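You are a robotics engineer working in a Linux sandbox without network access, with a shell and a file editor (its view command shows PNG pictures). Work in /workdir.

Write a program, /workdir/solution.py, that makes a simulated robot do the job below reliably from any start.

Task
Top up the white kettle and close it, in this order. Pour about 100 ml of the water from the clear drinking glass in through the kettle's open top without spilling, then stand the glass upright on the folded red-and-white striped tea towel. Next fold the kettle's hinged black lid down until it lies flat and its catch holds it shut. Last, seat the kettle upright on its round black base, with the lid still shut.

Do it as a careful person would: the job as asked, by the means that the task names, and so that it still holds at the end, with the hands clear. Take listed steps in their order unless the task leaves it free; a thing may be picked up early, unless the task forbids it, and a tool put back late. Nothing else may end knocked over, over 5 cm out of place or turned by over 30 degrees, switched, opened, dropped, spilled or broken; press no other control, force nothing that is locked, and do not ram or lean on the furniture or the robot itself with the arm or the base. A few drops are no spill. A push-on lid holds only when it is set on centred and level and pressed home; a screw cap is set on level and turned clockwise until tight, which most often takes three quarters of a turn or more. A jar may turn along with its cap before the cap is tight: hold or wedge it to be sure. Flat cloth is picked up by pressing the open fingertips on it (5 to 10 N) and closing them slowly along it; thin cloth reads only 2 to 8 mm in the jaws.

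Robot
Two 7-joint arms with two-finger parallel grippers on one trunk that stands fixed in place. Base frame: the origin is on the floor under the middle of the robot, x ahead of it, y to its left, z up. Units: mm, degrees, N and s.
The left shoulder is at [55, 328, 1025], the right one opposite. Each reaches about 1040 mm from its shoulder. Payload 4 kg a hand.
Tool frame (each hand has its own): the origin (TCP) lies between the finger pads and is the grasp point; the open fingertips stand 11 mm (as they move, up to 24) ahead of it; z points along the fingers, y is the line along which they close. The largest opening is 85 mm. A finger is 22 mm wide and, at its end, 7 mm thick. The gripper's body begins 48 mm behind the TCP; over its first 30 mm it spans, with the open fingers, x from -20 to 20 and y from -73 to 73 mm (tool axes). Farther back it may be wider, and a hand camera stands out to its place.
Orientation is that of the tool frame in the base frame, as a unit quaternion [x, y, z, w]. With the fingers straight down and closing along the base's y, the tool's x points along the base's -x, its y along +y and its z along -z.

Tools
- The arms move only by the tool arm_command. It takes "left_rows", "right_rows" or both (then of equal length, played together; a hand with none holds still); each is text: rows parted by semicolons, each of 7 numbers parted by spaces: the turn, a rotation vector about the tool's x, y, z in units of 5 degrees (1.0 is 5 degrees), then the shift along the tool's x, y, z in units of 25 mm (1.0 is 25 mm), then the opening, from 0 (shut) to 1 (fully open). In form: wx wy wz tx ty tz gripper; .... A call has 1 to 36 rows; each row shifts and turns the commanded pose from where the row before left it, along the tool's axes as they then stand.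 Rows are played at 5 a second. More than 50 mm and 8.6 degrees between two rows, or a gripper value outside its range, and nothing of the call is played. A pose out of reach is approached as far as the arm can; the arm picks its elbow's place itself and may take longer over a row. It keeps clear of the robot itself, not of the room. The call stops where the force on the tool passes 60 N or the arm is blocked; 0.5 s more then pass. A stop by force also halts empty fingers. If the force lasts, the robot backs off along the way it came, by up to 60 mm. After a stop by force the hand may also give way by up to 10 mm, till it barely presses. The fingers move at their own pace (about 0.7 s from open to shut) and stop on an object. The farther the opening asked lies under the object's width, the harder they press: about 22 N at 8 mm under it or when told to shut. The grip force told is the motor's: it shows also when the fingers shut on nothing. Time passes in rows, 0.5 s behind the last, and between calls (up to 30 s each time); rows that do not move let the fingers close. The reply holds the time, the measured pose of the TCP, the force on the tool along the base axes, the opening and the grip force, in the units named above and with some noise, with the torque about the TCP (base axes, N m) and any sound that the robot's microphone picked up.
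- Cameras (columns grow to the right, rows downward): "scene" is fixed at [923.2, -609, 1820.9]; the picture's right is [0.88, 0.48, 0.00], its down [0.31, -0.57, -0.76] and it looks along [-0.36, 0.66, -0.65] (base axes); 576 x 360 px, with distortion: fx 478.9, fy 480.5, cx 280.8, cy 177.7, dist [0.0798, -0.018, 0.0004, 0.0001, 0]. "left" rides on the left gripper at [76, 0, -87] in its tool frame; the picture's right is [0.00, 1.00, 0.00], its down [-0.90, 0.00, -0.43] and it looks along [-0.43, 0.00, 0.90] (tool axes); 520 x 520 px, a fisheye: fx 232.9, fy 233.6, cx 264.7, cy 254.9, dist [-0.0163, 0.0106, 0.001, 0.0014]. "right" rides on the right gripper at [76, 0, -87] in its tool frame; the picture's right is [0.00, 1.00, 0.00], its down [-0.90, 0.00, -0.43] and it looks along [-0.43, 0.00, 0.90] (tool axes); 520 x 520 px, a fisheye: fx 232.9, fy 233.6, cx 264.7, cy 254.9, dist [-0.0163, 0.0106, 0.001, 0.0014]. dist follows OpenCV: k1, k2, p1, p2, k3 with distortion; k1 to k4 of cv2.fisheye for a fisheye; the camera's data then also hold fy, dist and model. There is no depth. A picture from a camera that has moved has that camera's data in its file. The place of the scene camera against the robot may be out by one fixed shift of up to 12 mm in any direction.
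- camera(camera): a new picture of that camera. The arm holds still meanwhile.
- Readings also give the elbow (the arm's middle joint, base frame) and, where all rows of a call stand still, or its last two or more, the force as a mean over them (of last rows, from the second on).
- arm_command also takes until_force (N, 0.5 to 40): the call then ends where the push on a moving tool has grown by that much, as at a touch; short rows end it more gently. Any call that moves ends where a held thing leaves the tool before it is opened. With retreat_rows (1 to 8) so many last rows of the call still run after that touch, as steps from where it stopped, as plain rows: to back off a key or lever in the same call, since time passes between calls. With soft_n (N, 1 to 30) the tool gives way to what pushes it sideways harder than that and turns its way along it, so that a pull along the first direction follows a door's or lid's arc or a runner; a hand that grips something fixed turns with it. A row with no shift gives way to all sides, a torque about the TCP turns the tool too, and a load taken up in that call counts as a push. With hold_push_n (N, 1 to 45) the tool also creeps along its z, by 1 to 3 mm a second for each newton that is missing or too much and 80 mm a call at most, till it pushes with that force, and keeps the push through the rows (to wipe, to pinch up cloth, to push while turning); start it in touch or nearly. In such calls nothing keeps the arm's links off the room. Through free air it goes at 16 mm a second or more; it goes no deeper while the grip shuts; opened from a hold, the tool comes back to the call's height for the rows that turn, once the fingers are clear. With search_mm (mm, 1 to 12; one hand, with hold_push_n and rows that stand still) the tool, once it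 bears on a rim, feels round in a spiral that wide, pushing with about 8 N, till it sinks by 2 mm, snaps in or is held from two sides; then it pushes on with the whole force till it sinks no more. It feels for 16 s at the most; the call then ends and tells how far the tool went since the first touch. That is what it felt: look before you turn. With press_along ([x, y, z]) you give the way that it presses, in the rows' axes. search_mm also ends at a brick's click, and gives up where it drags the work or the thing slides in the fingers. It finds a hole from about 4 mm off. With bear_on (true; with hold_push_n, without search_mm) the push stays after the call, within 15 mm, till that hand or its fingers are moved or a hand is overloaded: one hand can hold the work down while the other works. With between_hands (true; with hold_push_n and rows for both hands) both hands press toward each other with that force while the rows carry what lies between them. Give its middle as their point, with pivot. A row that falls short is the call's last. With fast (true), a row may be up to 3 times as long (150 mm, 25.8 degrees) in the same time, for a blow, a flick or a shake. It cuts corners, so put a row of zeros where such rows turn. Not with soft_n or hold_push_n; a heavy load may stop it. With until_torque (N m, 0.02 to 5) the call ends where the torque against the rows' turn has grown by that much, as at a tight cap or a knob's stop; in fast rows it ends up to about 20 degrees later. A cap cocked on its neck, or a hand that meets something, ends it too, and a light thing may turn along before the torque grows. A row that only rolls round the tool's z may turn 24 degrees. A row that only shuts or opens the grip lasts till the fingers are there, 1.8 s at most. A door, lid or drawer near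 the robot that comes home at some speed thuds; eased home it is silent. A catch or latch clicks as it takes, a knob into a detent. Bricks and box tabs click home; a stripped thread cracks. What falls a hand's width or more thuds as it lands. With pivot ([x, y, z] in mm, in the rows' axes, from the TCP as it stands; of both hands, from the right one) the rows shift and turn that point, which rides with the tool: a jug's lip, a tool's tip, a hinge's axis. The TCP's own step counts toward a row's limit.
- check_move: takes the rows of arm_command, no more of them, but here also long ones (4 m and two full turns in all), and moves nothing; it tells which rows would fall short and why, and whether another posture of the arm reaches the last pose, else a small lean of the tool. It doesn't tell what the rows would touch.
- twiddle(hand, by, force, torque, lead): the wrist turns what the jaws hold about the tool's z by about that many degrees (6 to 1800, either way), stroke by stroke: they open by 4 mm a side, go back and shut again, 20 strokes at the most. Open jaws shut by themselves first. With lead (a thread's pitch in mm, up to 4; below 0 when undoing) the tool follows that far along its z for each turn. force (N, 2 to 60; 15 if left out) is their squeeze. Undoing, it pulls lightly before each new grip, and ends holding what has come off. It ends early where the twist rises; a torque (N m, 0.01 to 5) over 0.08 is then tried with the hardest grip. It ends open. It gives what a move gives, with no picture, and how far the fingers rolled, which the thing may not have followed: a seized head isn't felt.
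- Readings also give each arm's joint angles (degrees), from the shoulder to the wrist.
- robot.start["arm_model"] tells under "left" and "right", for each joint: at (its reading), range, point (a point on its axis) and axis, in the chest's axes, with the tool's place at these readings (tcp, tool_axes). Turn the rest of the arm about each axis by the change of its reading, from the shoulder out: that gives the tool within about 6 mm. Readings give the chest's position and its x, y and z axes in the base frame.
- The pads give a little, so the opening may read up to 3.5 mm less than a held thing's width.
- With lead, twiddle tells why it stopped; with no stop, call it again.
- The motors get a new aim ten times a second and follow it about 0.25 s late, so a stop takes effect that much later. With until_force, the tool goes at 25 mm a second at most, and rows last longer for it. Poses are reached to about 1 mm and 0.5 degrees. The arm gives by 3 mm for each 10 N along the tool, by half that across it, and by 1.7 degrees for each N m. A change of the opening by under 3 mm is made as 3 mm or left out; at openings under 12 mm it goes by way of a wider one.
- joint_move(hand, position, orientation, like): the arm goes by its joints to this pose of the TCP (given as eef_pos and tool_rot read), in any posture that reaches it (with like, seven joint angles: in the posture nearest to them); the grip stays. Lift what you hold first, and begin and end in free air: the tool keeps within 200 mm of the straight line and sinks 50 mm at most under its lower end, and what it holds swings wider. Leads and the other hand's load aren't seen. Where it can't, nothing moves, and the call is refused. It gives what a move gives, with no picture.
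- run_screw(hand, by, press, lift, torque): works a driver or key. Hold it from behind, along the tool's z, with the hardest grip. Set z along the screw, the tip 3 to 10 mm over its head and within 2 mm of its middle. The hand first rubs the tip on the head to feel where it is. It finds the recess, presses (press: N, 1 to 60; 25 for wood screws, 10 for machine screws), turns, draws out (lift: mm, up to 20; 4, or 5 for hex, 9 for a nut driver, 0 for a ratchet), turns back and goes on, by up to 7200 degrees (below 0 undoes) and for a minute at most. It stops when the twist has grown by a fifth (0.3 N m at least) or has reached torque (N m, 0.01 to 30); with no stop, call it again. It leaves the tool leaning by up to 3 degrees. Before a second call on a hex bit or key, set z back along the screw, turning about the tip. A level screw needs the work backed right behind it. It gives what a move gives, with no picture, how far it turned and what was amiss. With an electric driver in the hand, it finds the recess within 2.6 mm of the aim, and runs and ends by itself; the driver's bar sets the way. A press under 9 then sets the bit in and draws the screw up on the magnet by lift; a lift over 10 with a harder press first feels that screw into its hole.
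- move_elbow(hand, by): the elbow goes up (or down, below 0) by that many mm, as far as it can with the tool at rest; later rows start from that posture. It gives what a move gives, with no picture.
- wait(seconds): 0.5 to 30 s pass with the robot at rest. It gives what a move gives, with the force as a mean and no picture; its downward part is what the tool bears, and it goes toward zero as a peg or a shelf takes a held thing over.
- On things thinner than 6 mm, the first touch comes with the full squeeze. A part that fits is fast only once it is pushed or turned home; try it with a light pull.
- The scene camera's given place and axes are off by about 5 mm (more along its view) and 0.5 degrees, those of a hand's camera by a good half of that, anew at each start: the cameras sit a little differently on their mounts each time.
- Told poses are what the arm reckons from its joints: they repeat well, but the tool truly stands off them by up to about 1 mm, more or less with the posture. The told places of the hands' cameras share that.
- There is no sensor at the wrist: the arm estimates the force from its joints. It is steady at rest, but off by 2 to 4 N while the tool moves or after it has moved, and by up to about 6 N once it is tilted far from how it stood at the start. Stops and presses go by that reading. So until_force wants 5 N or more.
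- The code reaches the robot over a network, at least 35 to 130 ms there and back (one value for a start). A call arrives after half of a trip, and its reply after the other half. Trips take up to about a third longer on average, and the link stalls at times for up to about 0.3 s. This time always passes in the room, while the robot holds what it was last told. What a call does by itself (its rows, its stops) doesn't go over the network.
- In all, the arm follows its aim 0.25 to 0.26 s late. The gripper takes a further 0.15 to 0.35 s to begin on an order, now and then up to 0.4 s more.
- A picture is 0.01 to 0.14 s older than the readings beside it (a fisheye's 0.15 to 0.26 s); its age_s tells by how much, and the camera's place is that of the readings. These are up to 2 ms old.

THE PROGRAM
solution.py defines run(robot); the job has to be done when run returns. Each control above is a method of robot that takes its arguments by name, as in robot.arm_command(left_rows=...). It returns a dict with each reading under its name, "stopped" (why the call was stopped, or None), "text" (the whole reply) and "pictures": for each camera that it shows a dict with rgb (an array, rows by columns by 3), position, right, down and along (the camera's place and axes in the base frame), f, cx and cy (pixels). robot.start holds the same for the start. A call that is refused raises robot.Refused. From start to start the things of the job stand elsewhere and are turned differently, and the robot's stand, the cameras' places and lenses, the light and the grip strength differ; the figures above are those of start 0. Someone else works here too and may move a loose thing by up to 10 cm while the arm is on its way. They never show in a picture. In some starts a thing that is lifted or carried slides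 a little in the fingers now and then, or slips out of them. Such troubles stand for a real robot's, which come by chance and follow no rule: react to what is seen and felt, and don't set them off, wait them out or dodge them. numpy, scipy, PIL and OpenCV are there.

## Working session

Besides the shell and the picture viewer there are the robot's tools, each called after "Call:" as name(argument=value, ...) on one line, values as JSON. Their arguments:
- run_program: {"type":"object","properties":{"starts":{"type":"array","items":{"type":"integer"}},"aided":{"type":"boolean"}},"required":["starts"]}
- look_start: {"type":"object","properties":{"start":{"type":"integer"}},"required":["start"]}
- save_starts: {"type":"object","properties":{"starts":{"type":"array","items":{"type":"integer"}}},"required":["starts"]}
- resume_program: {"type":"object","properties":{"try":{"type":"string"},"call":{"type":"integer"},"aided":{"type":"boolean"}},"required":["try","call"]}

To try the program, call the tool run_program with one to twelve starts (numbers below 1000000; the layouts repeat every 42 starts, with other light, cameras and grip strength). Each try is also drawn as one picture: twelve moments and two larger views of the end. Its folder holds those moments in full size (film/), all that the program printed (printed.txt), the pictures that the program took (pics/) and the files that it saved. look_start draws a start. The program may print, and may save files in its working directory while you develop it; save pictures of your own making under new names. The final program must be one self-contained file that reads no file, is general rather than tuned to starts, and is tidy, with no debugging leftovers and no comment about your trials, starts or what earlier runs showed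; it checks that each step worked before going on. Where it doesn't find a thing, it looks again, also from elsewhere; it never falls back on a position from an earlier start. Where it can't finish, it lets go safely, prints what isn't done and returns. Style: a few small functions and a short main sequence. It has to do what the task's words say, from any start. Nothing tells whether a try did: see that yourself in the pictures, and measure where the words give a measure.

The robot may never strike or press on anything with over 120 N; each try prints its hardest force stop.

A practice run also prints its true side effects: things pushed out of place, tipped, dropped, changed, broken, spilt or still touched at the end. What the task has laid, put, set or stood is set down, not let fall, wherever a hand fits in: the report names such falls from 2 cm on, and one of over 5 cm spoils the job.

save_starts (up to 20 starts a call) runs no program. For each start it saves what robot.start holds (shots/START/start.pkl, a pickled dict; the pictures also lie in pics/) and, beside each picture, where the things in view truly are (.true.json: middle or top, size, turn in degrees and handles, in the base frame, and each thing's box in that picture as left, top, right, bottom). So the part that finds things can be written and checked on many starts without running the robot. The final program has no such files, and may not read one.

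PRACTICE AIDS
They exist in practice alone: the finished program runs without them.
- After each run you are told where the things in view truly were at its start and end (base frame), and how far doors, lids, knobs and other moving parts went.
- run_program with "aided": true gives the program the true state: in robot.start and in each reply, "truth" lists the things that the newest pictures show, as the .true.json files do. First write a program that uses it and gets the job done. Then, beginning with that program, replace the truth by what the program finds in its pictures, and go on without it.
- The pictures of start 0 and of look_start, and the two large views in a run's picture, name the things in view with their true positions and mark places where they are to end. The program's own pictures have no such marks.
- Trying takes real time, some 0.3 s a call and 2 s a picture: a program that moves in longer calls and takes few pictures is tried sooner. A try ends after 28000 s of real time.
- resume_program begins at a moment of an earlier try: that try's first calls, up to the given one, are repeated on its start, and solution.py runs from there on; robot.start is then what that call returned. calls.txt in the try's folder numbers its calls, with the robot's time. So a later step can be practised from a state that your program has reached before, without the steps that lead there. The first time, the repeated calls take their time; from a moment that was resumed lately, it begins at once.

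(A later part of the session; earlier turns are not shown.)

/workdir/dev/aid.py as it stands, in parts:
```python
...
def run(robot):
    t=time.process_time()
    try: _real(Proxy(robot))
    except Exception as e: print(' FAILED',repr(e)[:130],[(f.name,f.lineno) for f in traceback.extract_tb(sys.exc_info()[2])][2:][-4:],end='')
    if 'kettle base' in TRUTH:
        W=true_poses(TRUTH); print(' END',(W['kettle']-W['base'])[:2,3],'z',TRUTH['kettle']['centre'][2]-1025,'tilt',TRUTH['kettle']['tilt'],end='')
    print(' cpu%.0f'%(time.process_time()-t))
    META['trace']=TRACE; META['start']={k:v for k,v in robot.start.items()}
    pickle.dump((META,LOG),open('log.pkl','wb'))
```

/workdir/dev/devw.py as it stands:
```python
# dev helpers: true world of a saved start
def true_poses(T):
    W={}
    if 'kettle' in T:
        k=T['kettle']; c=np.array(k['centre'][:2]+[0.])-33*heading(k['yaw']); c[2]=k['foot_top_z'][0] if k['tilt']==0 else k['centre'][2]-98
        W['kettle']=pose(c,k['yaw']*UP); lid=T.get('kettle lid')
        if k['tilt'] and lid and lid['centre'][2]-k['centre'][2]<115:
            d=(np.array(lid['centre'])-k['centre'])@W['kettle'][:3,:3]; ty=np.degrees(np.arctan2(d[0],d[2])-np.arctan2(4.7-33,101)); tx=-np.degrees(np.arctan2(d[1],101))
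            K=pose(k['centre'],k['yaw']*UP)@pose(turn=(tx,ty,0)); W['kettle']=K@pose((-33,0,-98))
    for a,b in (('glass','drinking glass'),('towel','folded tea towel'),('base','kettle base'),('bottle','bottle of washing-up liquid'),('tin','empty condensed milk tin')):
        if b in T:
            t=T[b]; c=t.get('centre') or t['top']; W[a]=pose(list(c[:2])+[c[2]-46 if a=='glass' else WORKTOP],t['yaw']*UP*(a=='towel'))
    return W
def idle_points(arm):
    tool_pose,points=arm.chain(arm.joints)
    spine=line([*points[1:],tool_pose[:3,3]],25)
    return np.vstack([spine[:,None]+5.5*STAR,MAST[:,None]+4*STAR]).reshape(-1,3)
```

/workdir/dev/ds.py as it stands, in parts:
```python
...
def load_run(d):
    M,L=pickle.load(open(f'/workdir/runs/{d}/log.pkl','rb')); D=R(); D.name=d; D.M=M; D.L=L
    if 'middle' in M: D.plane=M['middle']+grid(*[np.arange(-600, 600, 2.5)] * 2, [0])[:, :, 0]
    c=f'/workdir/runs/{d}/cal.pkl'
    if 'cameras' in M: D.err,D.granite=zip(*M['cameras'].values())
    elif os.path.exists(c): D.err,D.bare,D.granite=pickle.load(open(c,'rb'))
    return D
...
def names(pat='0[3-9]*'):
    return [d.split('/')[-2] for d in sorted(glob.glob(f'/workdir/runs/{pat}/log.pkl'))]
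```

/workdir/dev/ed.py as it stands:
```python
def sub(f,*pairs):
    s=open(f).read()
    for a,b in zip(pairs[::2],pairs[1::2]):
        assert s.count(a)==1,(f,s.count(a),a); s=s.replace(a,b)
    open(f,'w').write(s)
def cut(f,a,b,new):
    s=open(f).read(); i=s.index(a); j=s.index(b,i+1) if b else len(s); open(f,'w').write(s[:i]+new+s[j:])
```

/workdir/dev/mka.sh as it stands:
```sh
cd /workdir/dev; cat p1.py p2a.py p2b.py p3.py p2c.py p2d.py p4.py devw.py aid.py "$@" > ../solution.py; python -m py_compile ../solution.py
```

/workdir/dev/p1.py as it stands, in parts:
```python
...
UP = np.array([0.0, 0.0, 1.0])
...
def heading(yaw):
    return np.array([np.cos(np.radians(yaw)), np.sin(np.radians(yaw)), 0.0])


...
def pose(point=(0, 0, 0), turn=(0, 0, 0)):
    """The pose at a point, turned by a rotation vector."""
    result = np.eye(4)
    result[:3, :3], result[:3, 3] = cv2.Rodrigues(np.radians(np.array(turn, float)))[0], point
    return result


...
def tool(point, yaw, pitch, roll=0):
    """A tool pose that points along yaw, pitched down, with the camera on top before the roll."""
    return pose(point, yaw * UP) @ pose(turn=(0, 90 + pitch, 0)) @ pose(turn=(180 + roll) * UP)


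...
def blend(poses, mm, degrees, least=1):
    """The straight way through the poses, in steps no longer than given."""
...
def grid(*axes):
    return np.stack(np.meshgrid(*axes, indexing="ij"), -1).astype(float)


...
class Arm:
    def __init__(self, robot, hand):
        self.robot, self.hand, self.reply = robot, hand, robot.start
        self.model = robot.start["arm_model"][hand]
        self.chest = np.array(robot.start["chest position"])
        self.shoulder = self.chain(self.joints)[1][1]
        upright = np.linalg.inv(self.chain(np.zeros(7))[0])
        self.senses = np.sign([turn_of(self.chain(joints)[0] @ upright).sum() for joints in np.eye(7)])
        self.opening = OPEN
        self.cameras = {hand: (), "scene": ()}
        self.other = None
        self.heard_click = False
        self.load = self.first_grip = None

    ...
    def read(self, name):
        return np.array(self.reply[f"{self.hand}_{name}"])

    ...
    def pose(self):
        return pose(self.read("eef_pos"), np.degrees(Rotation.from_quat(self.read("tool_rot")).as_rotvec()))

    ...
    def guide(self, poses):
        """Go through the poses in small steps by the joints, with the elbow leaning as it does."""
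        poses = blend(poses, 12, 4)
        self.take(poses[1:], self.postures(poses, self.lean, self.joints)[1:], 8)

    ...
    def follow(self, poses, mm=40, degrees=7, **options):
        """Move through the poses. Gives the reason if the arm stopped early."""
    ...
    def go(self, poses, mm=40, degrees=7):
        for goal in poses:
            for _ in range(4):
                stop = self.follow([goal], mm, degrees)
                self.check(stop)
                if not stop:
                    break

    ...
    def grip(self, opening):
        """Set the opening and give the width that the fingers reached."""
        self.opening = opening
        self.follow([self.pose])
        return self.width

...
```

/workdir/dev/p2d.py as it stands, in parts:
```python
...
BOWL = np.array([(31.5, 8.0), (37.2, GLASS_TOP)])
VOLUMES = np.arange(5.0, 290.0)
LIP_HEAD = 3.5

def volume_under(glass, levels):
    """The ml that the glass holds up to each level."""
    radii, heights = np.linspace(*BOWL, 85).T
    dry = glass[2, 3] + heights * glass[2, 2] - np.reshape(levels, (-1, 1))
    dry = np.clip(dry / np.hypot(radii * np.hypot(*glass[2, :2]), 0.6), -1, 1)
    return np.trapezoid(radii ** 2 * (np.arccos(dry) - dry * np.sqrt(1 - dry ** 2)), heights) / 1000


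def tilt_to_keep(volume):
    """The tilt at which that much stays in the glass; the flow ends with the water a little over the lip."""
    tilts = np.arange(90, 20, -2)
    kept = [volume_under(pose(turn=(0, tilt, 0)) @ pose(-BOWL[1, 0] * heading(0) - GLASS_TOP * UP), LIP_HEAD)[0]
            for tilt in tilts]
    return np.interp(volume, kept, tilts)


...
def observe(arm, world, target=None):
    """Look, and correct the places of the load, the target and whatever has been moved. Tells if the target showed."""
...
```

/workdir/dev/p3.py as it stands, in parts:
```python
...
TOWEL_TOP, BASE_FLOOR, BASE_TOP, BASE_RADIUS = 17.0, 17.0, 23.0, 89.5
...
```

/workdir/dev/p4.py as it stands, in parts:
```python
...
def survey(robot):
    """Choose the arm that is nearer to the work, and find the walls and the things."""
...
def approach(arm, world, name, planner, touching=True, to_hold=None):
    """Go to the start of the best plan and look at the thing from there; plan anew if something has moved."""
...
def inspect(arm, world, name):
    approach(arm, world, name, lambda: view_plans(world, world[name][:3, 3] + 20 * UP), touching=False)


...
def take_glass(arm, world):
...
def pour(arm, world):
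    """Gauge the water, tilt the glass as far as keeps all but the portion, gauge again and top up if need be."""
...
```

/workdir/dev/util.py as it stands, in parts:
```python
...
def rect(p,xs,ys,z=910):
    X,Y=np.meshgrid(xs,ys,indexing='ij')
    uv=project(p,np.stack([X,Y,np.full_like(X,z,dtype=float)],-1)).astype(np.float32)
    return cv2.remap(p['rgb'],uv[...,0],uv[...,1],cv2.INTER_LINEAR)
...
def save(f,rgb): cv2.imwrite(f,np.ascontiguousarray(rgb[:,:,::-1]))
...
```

```bash
cd /workdir/dev; cat > k4.py <<'E'
from ds import *
ims=[]
seen=set()
for d in names('0[2-9]*')[::-1]:
    s=int(d.split('start')[1])%42
    if s not in (0,8,9,10,12,14,22,25,32,34,35,41) or s in seen: continue
    D=load_run(d)
    if len(D.L)<6 or 'all' not in D.L[0]: continue
    seen.add(s)
    T=D.L[5]['all']
    if 'kettle base' not in T: continue
    b=T['kettle base']; c=np.array((b.get('centre') or b['top'])[:2])
    best=None
    for l in D.L[:6:2]:
        p=l['pic']; 
        dist=np.linalg.norm(np.array(p['position'])[:2]-c)
        if best is None or dist<best[0]: best=(dist,p)
    im=util.rect(best[1],c[0]+np.arange(200,-200,-1.25),c[1]+np.arange(150,-250,-1.25),927)
    im=np.clip(255*(im/255.)**0.5,0,255).astype(np.uint8)
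    cv2.putText(im,d,(2,14),0,0.5,(255,255,0),1); ims.append(im)
    print(d,b['yaw'],c,T.get('kettle base cord',{}).get('centre'),T.get('kettle base cord',{}).get('size'),T.get('kettle base plug',{}).get('centre'))
util.save('v.png',util.grid(ims,4))
E
python k4.py
```

```text
033_start14 -3.0 [953. 375.] None None None
031_start76 124.0 [953. 325.] [962.0, 213.0, 978.0] None [1088.0, 140.0, 1080.0]
030_start92 -87.0 [1003.  325.] None None None
030_start84 -64.0 [959. 317.] None None None
030_start83 8.0 [953. 375.] [1013.0, 323.0, 975.0] None [1088.0, 190.0, 1080.0]
030_start64 34.0 [480. 868.] None None None
030_start52 -46.0 [ 903. -444.] None None None
030_start51 4.0 [913. 342.] [956.0, 274.0, 971.0] None None
030_start119 -83.0 [953. 375.] None None None
023_start12 -82.0 [910. 306.] None None None
```

View /workdir/dev/v.png

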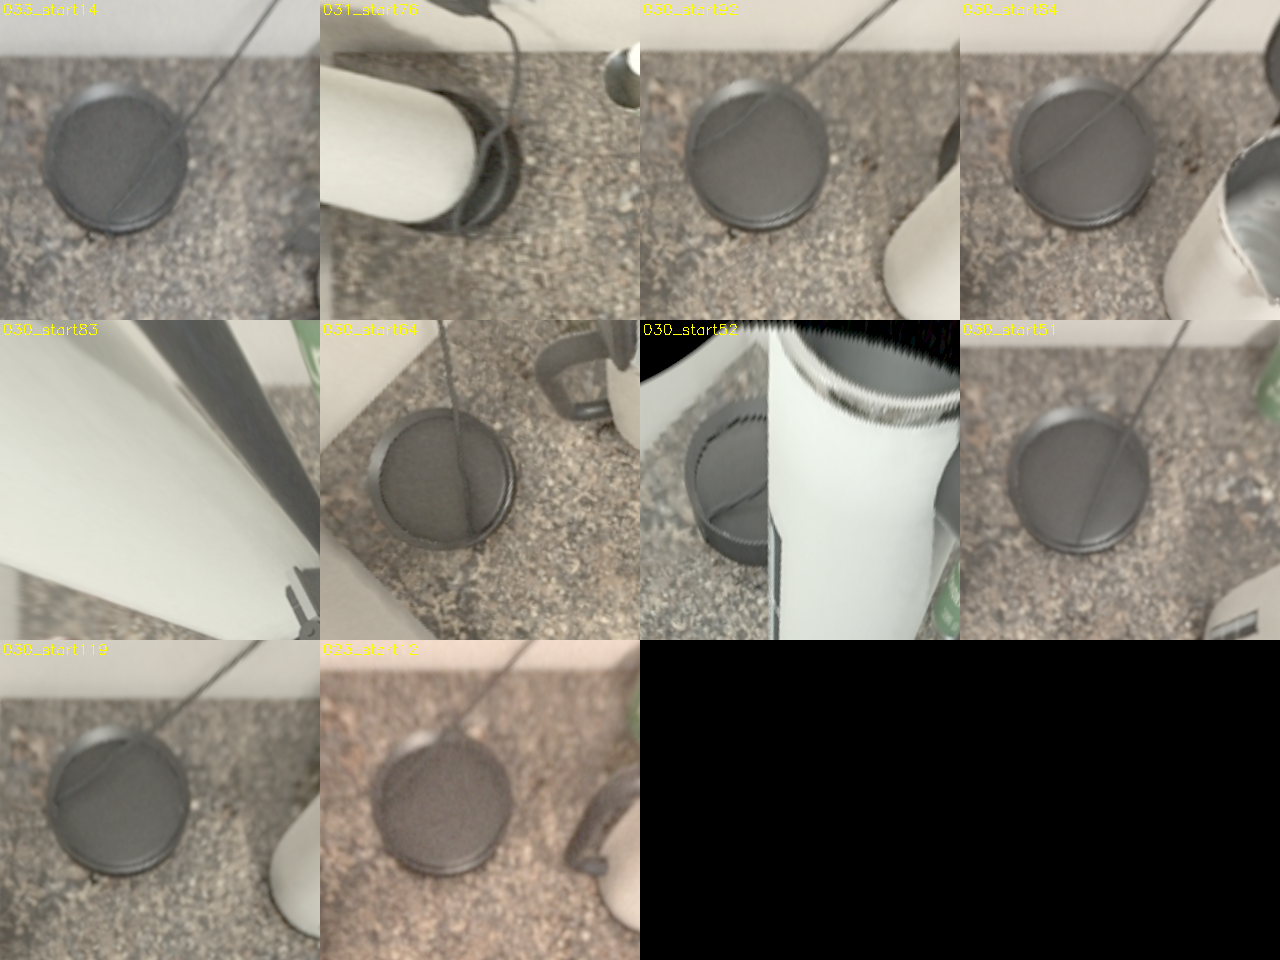

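```bash
cd /workdir/dev; cat > x5.py <<'E'
def rim_plans(world, turn):
    base=pose(world["base"][:3,3]); plans={}
    for spot,side,pitch in itertools.product(range(-180,180,10),(90,-90),(35,45,60)):
        low=21*np.sin(np.radians(pitch))+11*np.cos(np.radians(pitch))
        pinch=tool(86*heading(spot)+(BASE_FLOOR+low+0.5)*UP,spot+side,pitch)@pose(-0*UP)
        pinch=tool(86*heading(spot)+(BASE_FLOOR+0.5)*UP,spot+side,pitch)@pose((11,0,-21))
        goal=base@pose(turn=turn*UP)
        plans[spot,side,pitch]=[base@pose(40*UP)@pinch,*blend([base,goal],25,5)@pinch,goal@pose(40*UP)@pinch]
    return plans
def _real(robot):
    arm,world=survey(robot); arm.grip(30)
    for turn in (-35,-35):
        key,plan=approach(arm,world,"base",lambda:rim_plans(world,turn))
        print(key,TRUTH['kettle base'],end=' ')
        print(arm.follow(plan[:2],8,until_force=10),arm.pose[2,3]-plan[1][2,3],'w',arm.grip(0),arm.read('ft_force'))
        arm.guide(plan[1:-1]); print(arm.width,arm.read('ft_force')); arm.grip(30); arm.go(plan[-1:],10); observe(arm,world,'base')
        print(TRUTH['kettle base'])
    inspect(arm,world,'base')
E
sh mka.sh x5.py; grep -o "side effects[^;]*" ../runs/012_start3/* 2>/dev/null | head
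```

```text
(no output)
```

Call:
run_program(starts=[12], aided=true)

```text
start 12: the program ran to its end; ended at 122 s after 83 calls; force stops 0; side effects: kettle base was pushed out of place; picture: runs/034_start12/film.png
truly, at the start (base frame, mm): drinking glass middle [574.0, 56.0, 956.0], turned 51.0 degrees; kettle middle [821.0, 60.0, 1008.0], turned 92.0 degrees; folded tea towel middle [557.0, 337.0, 918.0], turned -164.0 degrees; kettle lid middle [819.0, 82.0, 1166.0], turned to 81.8 degrees (shut 0.0, open 82.0); kettle base top [910.0, 306.0, 927.0], turned -82.0 degrees
truly, at the end (base frame, mm): drinking glass middle [574.0, 56.0, 956.0], turned 51.0 degrees; kettle middle [821.0, 60.0, 1008.0], turned 92.0 degrees; folded tea towel middle [557.0, 337.0, 918.0], turned -164.0 degrees; kettle lid middle [819.0, 82.0, 1166.0], turned to 81.8 degrees (shut 0.0, open 82.0); kettle base top [949.0, 339.0, 927.0], turned -115.0 degrees; kettle base middle [949.0, 339.0, 921.0], turned -25.0 degrees; kettle base cord middle [1016.0, 275.0, 975.0]; kettle switch middle [916.0, 88.0, 932.0], turned to 0.0 degrees (shut 0.0, open 14.0); top kitchen unit drawer middle [725.0, 199.0, 787.0], slid to 0.0 (shut 0.0, open 475.0); kettle base plug middle [1088.0, 140.0, 1080.0], turned -90.0 degrees; empty condensed milk tin middle [1030.0, 30.0, 951.0], turned -180.0 degrees; washing-up liquid cap middle [1008.0, -69.0, 1091.0], turned -90.0 degrees; bottle of washing-up liquid middle [1008.0, -69.0, 1002.0], turned -90.0 degrees; second kitchen unit drawer middle [725.0, 199.0, 642.0], slid to 0.0 (shut 0.0, open 475.0)
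truly, parts that move: kettle lid turns from 0 (shut) to 82 (open) degrees: 81.8 at the start, 81.8 to 81.8 on the way, 81.8 at the end; kettle switch turns from 0 (shut) to 14 (open) degrees: 0 at the start, 0 to 0 on the way, 0 at the end; top kitchen unit drawer slides from 0 (shut) to 475 (open) mm: 0 at the start, 0 to 0 on the way, 0 at the end; second kitchen unit drawer slides from 0 (shut) to 475 (open) mm: 0 at the start, 0 to 0 on the way, 0 at the end
l w2(140, -90, 45) {'name': 'kettle base', 'top': [910.0, 306.0, 927.0], 'size': [179.0, 179.0, 23.0], 'yaw': 8.0, 'centre': [910.0, 306.0, 921.0], 'tilt': 0, 'foot_top_z': [910.0, 933.0]} None -0.027416997969453405 w 7.2 [ 0.3 -0.6  2.9]
0.0 [-2.9 -1.6  6.5]
 MOVED8 ba 17{'name': 'kettle base', 'top': [926.0, 312.0, 927.0], 'size': [179.0, 179.0, 23.0], 'yaw': -17.0, 'centre': [926.0, 312.0, 921.0], 'tilt': 0, 'foot_top_z': [910.0, 933.0]}
(140, -90, 45) {'name': 'kettle base', 'top': [926.0, 312.0, 927.0], 'size': [179.0, 179.0, 23.0], 'yaw': -17.0, 'centre': [926.0, 312.0, 921.0], 'tilt': 0, 'foot_top_z': [910.0, 933.0]} None 0.17258300203047838 w 0.0 [0.2 0.6 2.2]
0.0 [ 0.8 -2.3  0.9]
 MOVED12 ba 41 ERR12 ba 7{'name': 'kettle base', 'top': [949.0, 339.0, 927.0], 'size': [179.0, 179.0, 23.0], 'yaw': -25.0, 'centre': [949.0, 339.0, 921.0], 'tilt': 0, 'foot_top_z': [910.0, 933.0]}
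 END [-126.8 -312. ] z -17.0 tilt 0 cpu23
```

```bash
cd /workdir/dev; cat > x5.py <<'E'
def twist_plans(world, turn):
    base=pose(world["base"][:3,3]); plans={}
    for yaw,pitch in itertools.product(range(-180,180,10),(35,45,60)):
        press=tool(BASE_FLOOR*UP,yaw,pitch)@pose((9,0,-11))
        goal=base@pose(turn=turn*UP)
        plans[yaw,pitch]=[base@pose(40*UP)@press,*blend([base,goal],25,5)@press,goal@pose(40*UP)@press]
    return plans
def _real(robot):
    arm,world=survey(robot)
    for turn in (-35,-35):
        key,plan=approach(arm,world,"base",lambda:twist_plans(world,turn))
        print(key,end=' ')
        arm.follow([pose(8*UP)@plan[1]],8)
        print(arm.follow([pose(-10*UP)@plan[1]],2,until_force=8),arm.pose[2,3]-plan[1][2,3],arm.read('ft_force'))
        dz=arm.pose[2,3]-plan[1][2,3]-1.5
        arm.guide([pose(dz*UP)@p for p in plan[1:-1]]); print(arm.read('ft_force')); arm.go(plan[-1:],10); observe(arm,world,'base')
        print(TRUTH['kettle base']['centre'],TRUTH['kettle base']['yaw'])
    inspect(arm,world,'base')
E
sh mka.sh x5.py
```

```text
(no output)
```

Call:
run_program(starts=[12], aided=true)

```text
start 12: the program ran to its end; ended at 109 s after 74 calls; force stops 0; side effects: none; picture: runs/035_start12/film.png
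truly, at the start (base frame, mm): drinking glass middle [574.0, 56.0, 956.0], turned 51.0 degrees; kettle middle [821.0, 60.0, 1008.0], turned 92.0 degrees; folded tea towel middle [557.0, 337.0, 918.0], turned -164.0 degrees; kettle lid middle [819.0, 82.0, 1166.0], turned to 81.8 degrees (shut 0.0, open 82.0); kettle base top [910.0, 306.0, 927.0], turned -82.0 degrees
truly, at the end (base frame, mm): drinking glass middle [574.0, 56.0, 956.0], turned 51.0 degrees; kettle middle [821.0, 60.0, 1008.0], turned 92.0 degrees; folded tea towel middle [557.0, 337.0, 918.0], turned -164.0 degrees; kettle lid middle [819.0, 82.0, 1166.0], turned to 81.8 degrees (shut 0.0, open 82.0); kettle base top [912.0, 304.0, 927.0], turned -102.0 degrees; kettle base middle [912.0, 304.0, 921.0], turned -12.0 degrees; kettle base cord middle [989.0, 256.0, 973.0]; top kitchen unit drawer middle [725.0, 199.0, 787.0], slid to 0.0 (shut 0.0, open 475.0); kettle switch middle [916.0, 88.0, 932.0], turned to 0.0 degrees (shut 0.0, open 14.0); kettle base plug middle [1088.0, 140.0, 1080.0], turned -90.0 degrees; empty condensed milk tin middle [1030.0, 30.0, 951.0], turned -180.0 degrees; second kitchen unit drawer middle [725.0, 199.0, 642.0], slid to 0.0 (shut 0.0, open 475.0)
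truly, parts that move: kettle lid turns from 0 (shut) to 82 (open) degrees: 81.8 at the start, 81.8 to 81.8 on the way, 81.8 at the end; kettle switch turns from 0 (shut) to 14 (open) degrees: 0 at the start, 0 to 0 on the way, 0 at the end; top kitchen unit drawer slides from 0 (shut) to 475 (open) mm: 0 at the start, 0 to 0 on the way, 0 at the end; second kitchen unit drawer slides from 0 (shut) to 475 (open) mm: 0 at the start, 0 to 0 on the way, 0 at the end
l w2(30, 45) stopped in row 10 (left hand): the force on the tool changed by as much as was asked; the commanded pose now lies on the row's line, as far along as the tool got 0.25786437626902625 [0.5 0.6 1.2]
[-0.6 -2.1  1.2]
[912.0, 304.0, 921.0] -2.0
(20, 45) stopped in row 10 (left hand): the force on the tool changed by as much as was asked; the commanded pose now lies on the row's line, as far along as the tool got 0.25786437626902625 [-0.3 -1.5  0.4]
[-2.3 -1.4  4. ]
[912.0, 304.0, 921.0] -12.0
 END [ -89.8 -277. ] z -17.0 tilt 0 cpu21
```

```bash
cd /workdir/dev; sed -i 's/-plan\[1\]\[2,3\]-1.5/-plan[1][2,3]-5.5/' x5.py; sed -i 's/print(arm.follow(\[pose(-10\*UP)@plan\[1\]\],2,until_force=8),/print(arm.follow([pose(-10*UP)@plan[1]],2,until_force=8)[:10],/' x5.py; sh mka.sh x5.py
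```

```text
(no output)
```

Call:
run_program(starts=[12], aided=true)

```text
start 12: the program ran to its end; ended at 106 s after 73 calls; force stops 0; side effects: none; picture: runs/036_start12/film.png
truly, at the start (base frame, mm): drinking glass middle [574.0, 56.0, 956.0], turned 51.0 degrees; kettle middle [821.0, 60.0, 1008.0], turned 92.0 degrees; folded tea towel middle [557.0, 337.0, 918.0], turned -164.0 degrees; kettle lid middle [819.0, 82.0, 1166.0], turned to 81.8 degrees (shut 0.0, open 82.0); kettle base top [910.0, 306.0, 927.0], turned -82.0 degrees
truly, at the end (base frame, mm): drinking glass middle [574.0, 56.0, 956.0], turned 51.0 degrees; kettle middle [821.0, 60.0, 1008.0], turned 92.0 degrees; folded tea towel middle [557.0, 337.0, 918.0], turned -164.0 degrees; kettle lid middle [819.0, 82.0, 1166.0], turned to 81.8 degrees (shut 0.0, open 82.0); kettle base top [915.0, 307.0, 927.0], turned -108.0 degrees; kettle base middle [915.0, 307.0, 921.0], turned -18.0 degrees; kettle base cord middle [990.0, 255.0, 974.0]; top kitchen unit drawer middle [725.0, 199.0, 787.0], slid to 0.0 (shut 0.0, open 475.0); kettle switch middle [916.0, 88.0, 932.0], turned to 0.0 degrees (shut 0.0, open 14.0); kettle base plug middle [1088.0, 140.0, 1080.0], turned -90.0 degrees; empty condensed milk tin middle [1030.0, 30.0, 951.0], turned -180.0 degrees; second kitchen unit drawer middle [725.0, 199.0, 642.0], slid to 0.0 (shut 0.0, open 475.0)
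truly, parts that move: kettle lid turns from 0 (shut) to 82 (open) degrees: 81.8 at the start, 81.8 to 81.8 on the way, 81.8 at the end; kettle switch turns from 0 (shut) to 14 (open) degrees: 0 at the start, 0 to 0 on the way, 0 at the end; top kitchen unit drawer slides from 0 (shut) to 475 (open) mm: 0 at the start, 0 to 0 on the way, 0 at the end; second kitchen unit drawer slides from 0 (shut) to 475 (open) mm: 0 at the start, 0 to 0 on the way, 0 at the end
l w2(30, 45) stopped in 0.25786437626902625 [0.1 0.  2.5]
[-0.9 -3.5  6.1]
[912.0, 306.0, 921.0] -9.0
(20, 45) stopped in 0.25786437626902625 [ 0.9 -0.8  1.9]
[-0.2 -0.5  4.1]
[915.0, 307.0, 921.0] -18.0
 END [ -92.8 -280. ] z -17.0 tilt 0 cpu21
```

```bash
cd /workdir/dev; sed -i 's/-plan\[1\]\[2,3\]-5.5/-plan[1][2,3]-11/; s/for turn in (-35,-35):/for turn in (-35,-35,-35,-35):/' x5.py; sh mka.sh x5.py
```

```text
(no output)
```

Call:
run_program(starts=[12], aided=true)

```text
start 12: the program ran to its end; ended at 178 s after 127 calls; force stops 0; side effects: kettle base was pushed out of place; picture: runs/037_start12/film.png
truly, at the start (base frame, mm): drinking glass middle [574.0, 56.0, 956.0], turned 51.0 degrees; kettle middle [821.0, 60.0, 1008.0], turned 92.0 degrees; folded tea towel middle [557.0, 337.0, 918.0], turned -164.0 degrees; kettle lid middle [819.0, 82.0, 1166.0], turned to 81.8 degrees (shut 0.0, open 82.0); kettle base top [910.0, 306.0, 927.0], turned -82.0 degrees
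truly, at the end (base frame, mm): drinking glass middle [574.0, 56.0, 956.0], turned 51.0 degrees; kettle middle [821.0, 60.0, 1008.0], turned 92.0 degrees; folded tea towel middle [557.0, 337.0, 918.0], turned -164.0 degrees; kettle lid middle [819.0, 82.0, 1166.0], turned to 81.8 degrees (shut 0.0, open 82.0); kettle base top [901.0, 316.0, 927.0], turned -162.0 degrees; kettle base middle [901.0, 316.0, 921.0], turned -72.0 degrees; kettle base cord middle [987.0, 237.0, 978.0]; top kitchen unit drawer middle [725.0, 199.0, 787.0], slid to 0.0 (shut 0.0, open 475.0); kettle switch middle [916.0, 88.0, 932.0], turned to 0.0 degrees (shut 0.0, open 14.0); kettle base plug middle [1088.0, 140.0, 1080.0], turned -90.0 degrees; empty condensed milk tin middle [1030.0, 30.0, 951.0], turned -180.0 degrees; second kitchen unit drawer middle [725.0, 199.0, 642.0], slid to 0.0 (shut 0.0, open 475.0)
truly, parts that move: kettle lid turns from 0 (shut) to 82 (open) degrees: 81.8 at the start, 81.8 to 81.8 on the way, 81.8 at the end; kettle switch turns from 0 (shut) to 14 (open) degrees: 0 at the start, 0 to 0 on the way, 0 at the end; top kitchen unit drawer slides from 0 (shut) to 475 (open) mm: 0 at the start, 0 to 0 on the way, 0 at the end; second kitchen unit drawer slides from 0 (shut) to 475 (open) mm: 0 at the start, 0 to 0 on the way, 0 at the end
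l w2(30, 45) stopped in 0.057864376269094464 [-0.4  0.2  0.7]
[ 3.2 -1.8  8.7]
[908.0, 306.0, 921.0] -16.0
(20, 45) stopped in 0.4578643762690717 [1.1 0.6 0.7]
[ 0.  -1.8  9.2]
[907.0, 309.0, 921.0] -37.0
(20, 45) stopped in 0.25786437626902625 [ 0.7 -1.8  0. ]
[ 0.3 -2.9  9.3]
[904.0, 313.0, 921.0] -57.0
(20, 45) stopped in 0.357864376269049 [-0.1 -1.1  0.8]
[ 3.  -3.2  8.3]
[901.0, 316.0, 921.0] -72.0
 END [ -78.8 -289. ] z -17.0 tilt 0 cpu30
```

```bash
cd /workdir/dev; cat > x6.py <<'E'
_approach=approach
def approach(arm,world,name,planner,*a,**k):
    key,plan=_approach(arm,world,name,planner,*a,**k)
    if name=='kettle' and arm.holding=='glass':
        world['kettle']=pose(-130*heading(key[0]))@world['kettle']
    return key,plan
def _real(robot):
    arm, world = survey(robot)
    take_glass(arm, world)
    pour(arm, world)
E
sh mka.sh x6.py
```

```text
(no output)
```

Call:
run_program(starts=[5,20,14,25,26,27])

```text
start 5: the program ran to its end; ended at 137 s after 93 calls; force stops 0; side effects: spilled 106 ml or g; cream glass is still touched; something was spilt; picture: runs/038_start5/film.png
truly, at the start (base frame, mm): drinking glass middle [655.0, 134.0, 956.0], turned 72.0 degrees; kettle middle [914.0, 33.0, 1008.0], turned -89.0 degrees; folded tea towel middle [646.0, 362.0, 918.0], turned 129.0 degrees; kettle lid middle [915.0, 11.0, 1166.0], turned to 81.8 degrees (shut 0.0, open 82.0); kettle base top [934.0, 329.0, 927.0], turned 163.0 degrees
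truly, at the end (base frame, mm): drinking glass middle [849.0, 158.0, 1195.0], turned 2.0 degrees; kettle middle [914.0, 33.0, 1008.0], turned -89.0 degrees; folded tea towel middle [646.0, 362.0, 918.0], turned 129.0 degrees; kettle lid middle [915.0, 11.0, 1166.0], turned to 81.8 degrees (shut 0.0, open 82.0); kettle switch middle [818.0, 6.0, 932.0], turned to 0.0 degrees (shut 0.0, open 14.0); kettle base plug middle [1138.0, 140.0, 1080.0], turned -90.0 degrees; kettle base middle [934.0, 329.0, 921.0], turned -107.0 degrees; washing-up liquid cap middle [1058.0, -69.0, 1091.0], turned -90.0 degrees; kettle base cord middle [1075.0, 176.0, 943.0]; empty condensed milk tin middle [1080.0, 30.0, 951.0], turned -180.0 degrees; bottle of washing-up liquid middle [1058.0, -69.0, 1002.0], turned -90.0 degrees; top kitchen unit drawer middle [775.0, 199.0, 787.0], slid to 0.0 (shut 0.0, open 475.0)
truly, parts that move: kettle lid turns from 0 (shut) to 82 (open) degrees: 81.8 at the start, 81.8 to 81.8 on the way, 81.8 at the end; kettle switch turns from 0 (shut) to 14 (open) degrees: 0 at the start, 0 to 0 on the way, 0 at the end; top kitchen unit drawer slides from 0 (shut) to 475 (open) mm: 0 at the start, 0 to 0 on the way, 0 at the end; second kitchen unit drawer slides from 0 (shut) to 475 (open) mm: 0 at the start, 0 to 0 on the way, 0 at the end
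 againl w2 unwind water 139 -> 40 at 74.7 cpu23

start 20: the program ran to its end; ended at 133 s after 97 calls; force stops 0; side effects: spilled 105 ml or g; cream glass is still touched; something was spilt; picture: runs/038_start20/film.png
truly, at the start (base frame, mm): drinking glass middle [519.0, 1.0, 956.0], turned -90.0 degrees; kettle middle [728.0, -64.0, 1008.0], turned -126.0 degrees; folded tea towel middle [604.0, 387.0, 918.0], turned 52.0 degrees; kettle lid middle [716.0, -82.0, 1166.0], turned to 81.8 degrees (shut 0.0, open 82.0); kettle base top [891.0, 343.0, 927.0], turned 148.0 degrees
truly, at the end (base frame, mm): drinking glass middle [698.0, 65.0, 1197.0], turned -170.0 degrees; kettle middle [728.0, -64.0, 1008.0], turned -126.0 degrees; folded tea towel middle [604.0, 387.0, 918.0], turned 52.0 degrees; kettle lid middle [716.0, -82.0, 1166.0], turned to 81.8 degrees (shut 0.0, open 82.0); kettle base top [891.0, 343.0, 927.0], turned 148.0 degrees; kettle switch middle [636.0, -26.0, 932.0], turned to 0.0 degrees (shut 0.0, open 14.0); washing-up liquid cap middle [1008.0, -69.0, 1091.0], turned -90.0 degrees; bottle of washing-up liquid middle [1008.0, -69.0, 1002.0], turned -90.0 degrees; kettle base plug middle [1088.0, 140.0, 1080.0], turned -90.0 degrees; empty condensed milk tin middle [1030.0, 30.0, 951.0], turned -180.0 degrees; kettle base cord middle [1018.0, 172.0, 943.0]; top kitchen unit drawer middle [725.0, 199.0, 787.0], slid to 0.0 (shut 0.0, open 475.0); kettle base middle [891.0, 343.0, 921.0], turned -122.0 degrees
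truly, parts that move: kettle lid turns from 0 (shut) to 82 (open) degrees: 81.8 at the start, 81.8 to 81.8 on the way, 81.8 at the end; kettle switch turns from 0 (shut) to 14 (open) degrees: 0 at the start, 0 to 0 on the way, 0 at the end; top kitchen unit drawer slides from 0 (shut) to 475 (open) mm: 0 at the start, 0 to 0 on the way, 0 at the end; second kitchen unit drawer slides from 0 (shut) to 475 (open) mm: 0 at the start, 0 to 0 on the way, 0 at the end
l w2 unwind water 182 -> 82 at 64.7 cpu16

start 14: the program ran to its end; ended at 160 s after 120 calls; force stops 0; side effects: spilled 113 ml or g; cream glass is still touched; something was spilt; picture: runs/038_start14/film.png
truly, at the start (base frame, mm): drinking glass middle [520.0, 121.0, 956.0], turned 122.0 degrees; kettle middle [780.0, 72.0, 1008.0], turned 121.0 degrees; folded tea towel middle [587.0, 340.0, 918.0], turned -117.0 degrees; kettle lid middle [768.0, 90.0, 1166.0], turned to 81.8 degrees (shut 0.0, open 82.0); kettle base top [953.0, 375.0, 927.0], turned -3.0 degrees
truly, at the end (base frame, mm): drinking glass middle [661.0, -15.0, 1195.0], turned 134.0 degrees; kettle middle [733.0, 97.0, 1008.0], turned 108.0 degrees; folded tea towel middle [587.0, 340.0, 918.0], turned -117.0 degrees; kettle lid middle [726.0, 117.0, 1166.0], turned to 81.8 degrees (shut 0.0, open 82.0); kettle base top [953.0, 375.0, 927.0], turned -3.0 degrees; washing-up liquid cap middle [1008.0, -19.0, 1091.0], turned -90.0 degrees; bottle of washing-up liquid middle [1008.0, -19.0, 1002.0], turned -90.0 degrees
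truly, parts that move: kettle lid turns from 0 (shut) to 82 (open) degrees: 81.8 at the start, 81.8 to 81.9 on the way, 81.8 at the end; kettle switch turns from 0 (shut) to 14 (open) degrees: 0 at the start, 0 to 0 on the way, 0 at the end; top kitchen unit drawer slides from 0 (shut) to 475 (open) mm: 0 at the start, 0 to 0 on the way, 0 at the end; second kitchen unit drawer slides from 0 (shut) to 475 (open) mm: 0 at the start, 0 to 0 on the way, 0 at the end; tap spout turns from 0 (shut) to 60 (open) degrees: 0 at the start, 0 to 0 on the way, 0 at the end
l w2 arrange [60.  0.] arrange [  0. -15.] water 168 -> 63 at 67.6 cpu20

start 25: the program ran to its end; ended at 121 s after 89 calls; force stops 0; side effects: spilled 107 ml or g; cream glass is still touched; something was spilt; picture: runs/038_start25/film.png
truly, at the start (base frame, mm): drinking glass middle [550.0, -88.0, 956.0], turned 119.0 degrees; kettle middle [791.0, -33.0, 1008.0], turned 74.0 degrees; folded tea towel middle [618.0, 363.0, 918.0], turned -79.0 degrees; kettle lid middle [796.0, -12.0, 1166.0], turned to 81.8 degrees (shut 0.0, open 82.0); kettle base top [953.0, 325.0, 927.0], turned -95.0 degrees
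truly, at the end (base frame, mm): drinking glass middle [673.0, -112.0, 1197.0], turned 110.0 degrees; kettle middle [791.0, -33.0, 1008.0], turned 74.0 degrees; folded tea towel middle [618.0, 363.0, 918.0], turned -79.0 degrees; kettle lid middle [796.0, -12.0, 1166.0], turned to 81.8 degrees (shut 0.0, open 82.0); kettle base top [953.0, 325.0, 927.0], turned -95.0 degrees; kettle switch middle [890.0, -37.0, 932.0], turned to 0.0 degrees (shut 0.0, open 14.0); washing-up liquid cap middle [1008.0, -69.0, 1091.0], turned -90.0 degrees; bottle of washing-up liquid middle [1008.0, -69.0, 1002.0], turned -90.0 degrees; tap spout middle [950.0, -433.0, 1182.0], turned to 0.0 degrees (shut 0.0, open 60.0)
truly, parts that move: kettle lid turns from 0 (shut) to 82 (open) degrees: 81.8 at the start, 81.8 to 81.8 on the way, 81.8 at the end; kettle switch turns from 0 (shut) to 14 (open) degrees: 0 at the start, 0 to 0 on the way, 0 at the end; top kitchen unit drawer slides from 0 (shut) to 475 (open) mm: 0 at the start, 0 to 0 on the way, 0 at the end; tap spout turns from 0 (shut) to 60 (open) degrees: 0 at the start, 0 to 0 on the way, 0 at the end
l w2 unwind water 161 -> 61 at 69.2 cpu16

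start 26: the program ran to its end; ended at 146 s after 103 calls; force stops 0; side effects: spilled 109 ml or g; cream glass is still touched; something was spilt; picture: runs/038_start26/film.png
truly, at the start (base frame, mm): drinking glass middle [455.0, -486.0, 956.0], turned -147.0 degrees; kettle middle [635.0, -585.0, 1008.0], turned -148.0 degrees; folded tea towel middle [544.0, -330.0, 918.0], turned -48.0 degrees; kettle lid middle [617.0, -597.0, 1166.0], turned to 81.8 degrees (shut 0.0, open 82.0); kettle base top [868.0, -479.0, 927.0], turned 178.0 degrees; kettle switch middle [564.0, -515.0, 932.0], turned to 0.0 degrees (shut 0.0, open 14.0); door lever middle [8.0, 660.0, 1021.0], turned to -0.0 degrees (shut 0.0, open 40.0); top kitchen unit drawer middle [618.0, -408.0, 787.0], slid to 0.0 (shut 0.0, open 475.0)
truly, at the end (base frame, mm): drinking glass middle [672.0, -461.0, 1193.0], turned 103.0 degrees; kettle middle [635.0, -585.0, 1008.0], turned -148.0 degrees; folded tea towel middle [544.0, -330.0, 918.0], turned -48.0 degrees; kettle lid middle [617.0, -597.0, 1166.0], turned to 81.8 degrees (shut 0.0, open 82.0); kettle base top [868.0, -479.0, 927.0], turned 178.0 degrees; kettle switch middle [564.0, -515.0, 932.0], turned to 0.0 degrees (shut 0.0, open 14.0); kettle base plug middle [833.0, -705.0, 1080.0], turned -135.0 degrees; kettle base middle [868.0, -479.0, 921.0], turned -92.0 degrees; kettle base cord middle [877.0, -613.0, 951.0]; washing-up liquid cap middle [629.0, -797.0, 1091.0], turned -135.0 degrees; door lever middle [8.0, 660.0, 1021.0], turned to -0.0 degrees (shut 0.0, open 40.0); empty condensed milk tin middle [714.0, -742.0, 951.0], turned 135.0 degrees; bottle of washing-up liquid middle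 [629.0, -797.0, 1002.0], turned -135.0 degrees; top kitchen unit drawer middle [618.0, -408.0, 787.0], slid to 0.0 (shut 0.0, open 475.0)
truly, parts that move: kettle lid turns from 0 (shut) to 82 (open) degrees: 81.8 at the start, 81.8 to 81.8 on the way, 81.8 at the end; kettle switch turns from 0 (shut) to 14 (open) degrees: 0 at the start, 0 to 0 on the way, 0 at the end; door lever turns from 0 (shut) to 40 (open) degrees: -0 at the start, -0 to -0 on the way, -0 at the end; top kitchen unit drawer slides from 0 (shut) to 475 (open) mm: 0 at the start, 0 to 0 on the way, 0 at the end; second kitchen unit drawer slides from 0 (shut) to 475 (open) mm: 0 at the start, 0 to 0 on the way, 0 at the end
r w2 unwind water 187 -> 85 at 63.6 cpu20

start 27: the program ran to its end; ended at 239 s after 154 calls; force stops 0; side effects: spilled 111 ml or g; cream glass is still touched; something was spilt; picture: runs/038_start27/film.png
truly, at the start (base frame, mm): drinking glass middle [913.0, -94.0, 956.0], turned 20.0 degrees; kettle middle [844.0, 81.0, 1008.0], turned -177.0 degrees; folded tea towel middle [570.0, 314.0, 918.0], turned -165.0 degrees; kettle lid middle [822.0, 80.0, 1166.0], turned to 81.8 degrees (shut 0.0, open 82.0); kettle base top [953.0, 324.0, 927.0], turned -107.0 degrees
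truly, at the end (base frame, mm): drinking glass middle [781.0, 22.0, 1192.0], turned 41.0 degrees; kettle middle [870.0, 118.0, 1008.0], turned 91.0 degrees; folded tea towel middle [570.0, 314.0, 918.0], turned -165.0 degrees; kettle lid middle [869.0, 139.0, 1166.0], turned to 81.8 degrees (shut 0.0, open 82.0); kettle base top [953.0, 324.0, 927.0], turned -107.0 degrees; washing-up liquid cap middle [1008.0, -69.0, 1091.0], turned -90.0 degrees; bottle of washing-up liquid middle [1008.0, -69.0, 1002.0], turned -90.0 degrees; kettle switch middle [966.0, 144.0, 932.0], turned to 0.0 degrees (shut 0.0, open 14.0); kettle base plug middle [1088.0, 140.0, 1080.0], turned -90.0 degrees; empty condensed milk tin middle [1030.0, 30.0, 951.0], turned -180.0 degrees; kettle base cord middle [1048.0, 277.0, 962.0]; top kitchen unit drawer middle [725.0, 199.0, 787.0], slid to 0.0 (shut 0.0, open 475.0); kettle base middle [953.0, 324.0, 921.0], turned -17.0 degrees; plug middle [1022.0, -243.0, 926.0], turned -90.0 degrees
truly, parts that move: kettle lid turns from 0 (shut) to 82 (open) degrees: 81.8 at the start, 81.8 to 81.9 on the way, 81.8 at the end; kettle switch turns from 0 (shut) to 14 (open) degrees: 0 at the start, 0 to 0 on the way, 0 at the end; top kitchen unit drawer slides from 0 (shut) to 475 (open) mm: 0 at the start, 0 to 0 on the way, 0 at the end; tap spout turns from 0 (shut) to 60 (open) degrees: 0 at the start, 0 to 0 on the way, 0 at the end; second kitchen unit drawer slides from 0 (shut) to 475 (open) mm: 0 at the start, 0 to 0 on the way, 0 at the end; tap lever turns from 0 (shut) to 40 (open) degrees: -0 at the start, -0 to -0 on the way, -0 at the end
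 againl w2 arrange [  0. -45.] arrange [  0. -45.] water 191 -> 87 at 62.9 cpu36
```

```bash
cd /workdir/dev; python - <<'E'
from ed import *
sub('p2d.py','''VOLUMES = np.arange(5.0, 290.0)
''','''CAPACITY = 333.0
VOLUMES = np.arange(5.0, 300.0)
''','''    return np.trapezoid(radii ** 2 * (np.arccos(dry) - dry * np.sqrt(1 - dry ** 2)), heights) / 1000
''','''    return CAPACITY * np.average(np.arccos(dry) - dry * np.sqrt(1 - dry ** 2), 1, radii ** 2) / np.pi
''')
E
python - <<'E'
import os; os.chdir('/workdir/dev')
from ds import *
print(volume_under(pose(turn=(0,0.1,0)),[30,50,70,100]), [tilt_to_keep(v) for v in (43,67,93)])
E
sh mka.sh
```

```text
[ 77.4 152.6 233.9 333. ] [np.float64(74.32639941492832), np.float64(68.81673140304028), np.float64(63.623471112599226)]
```

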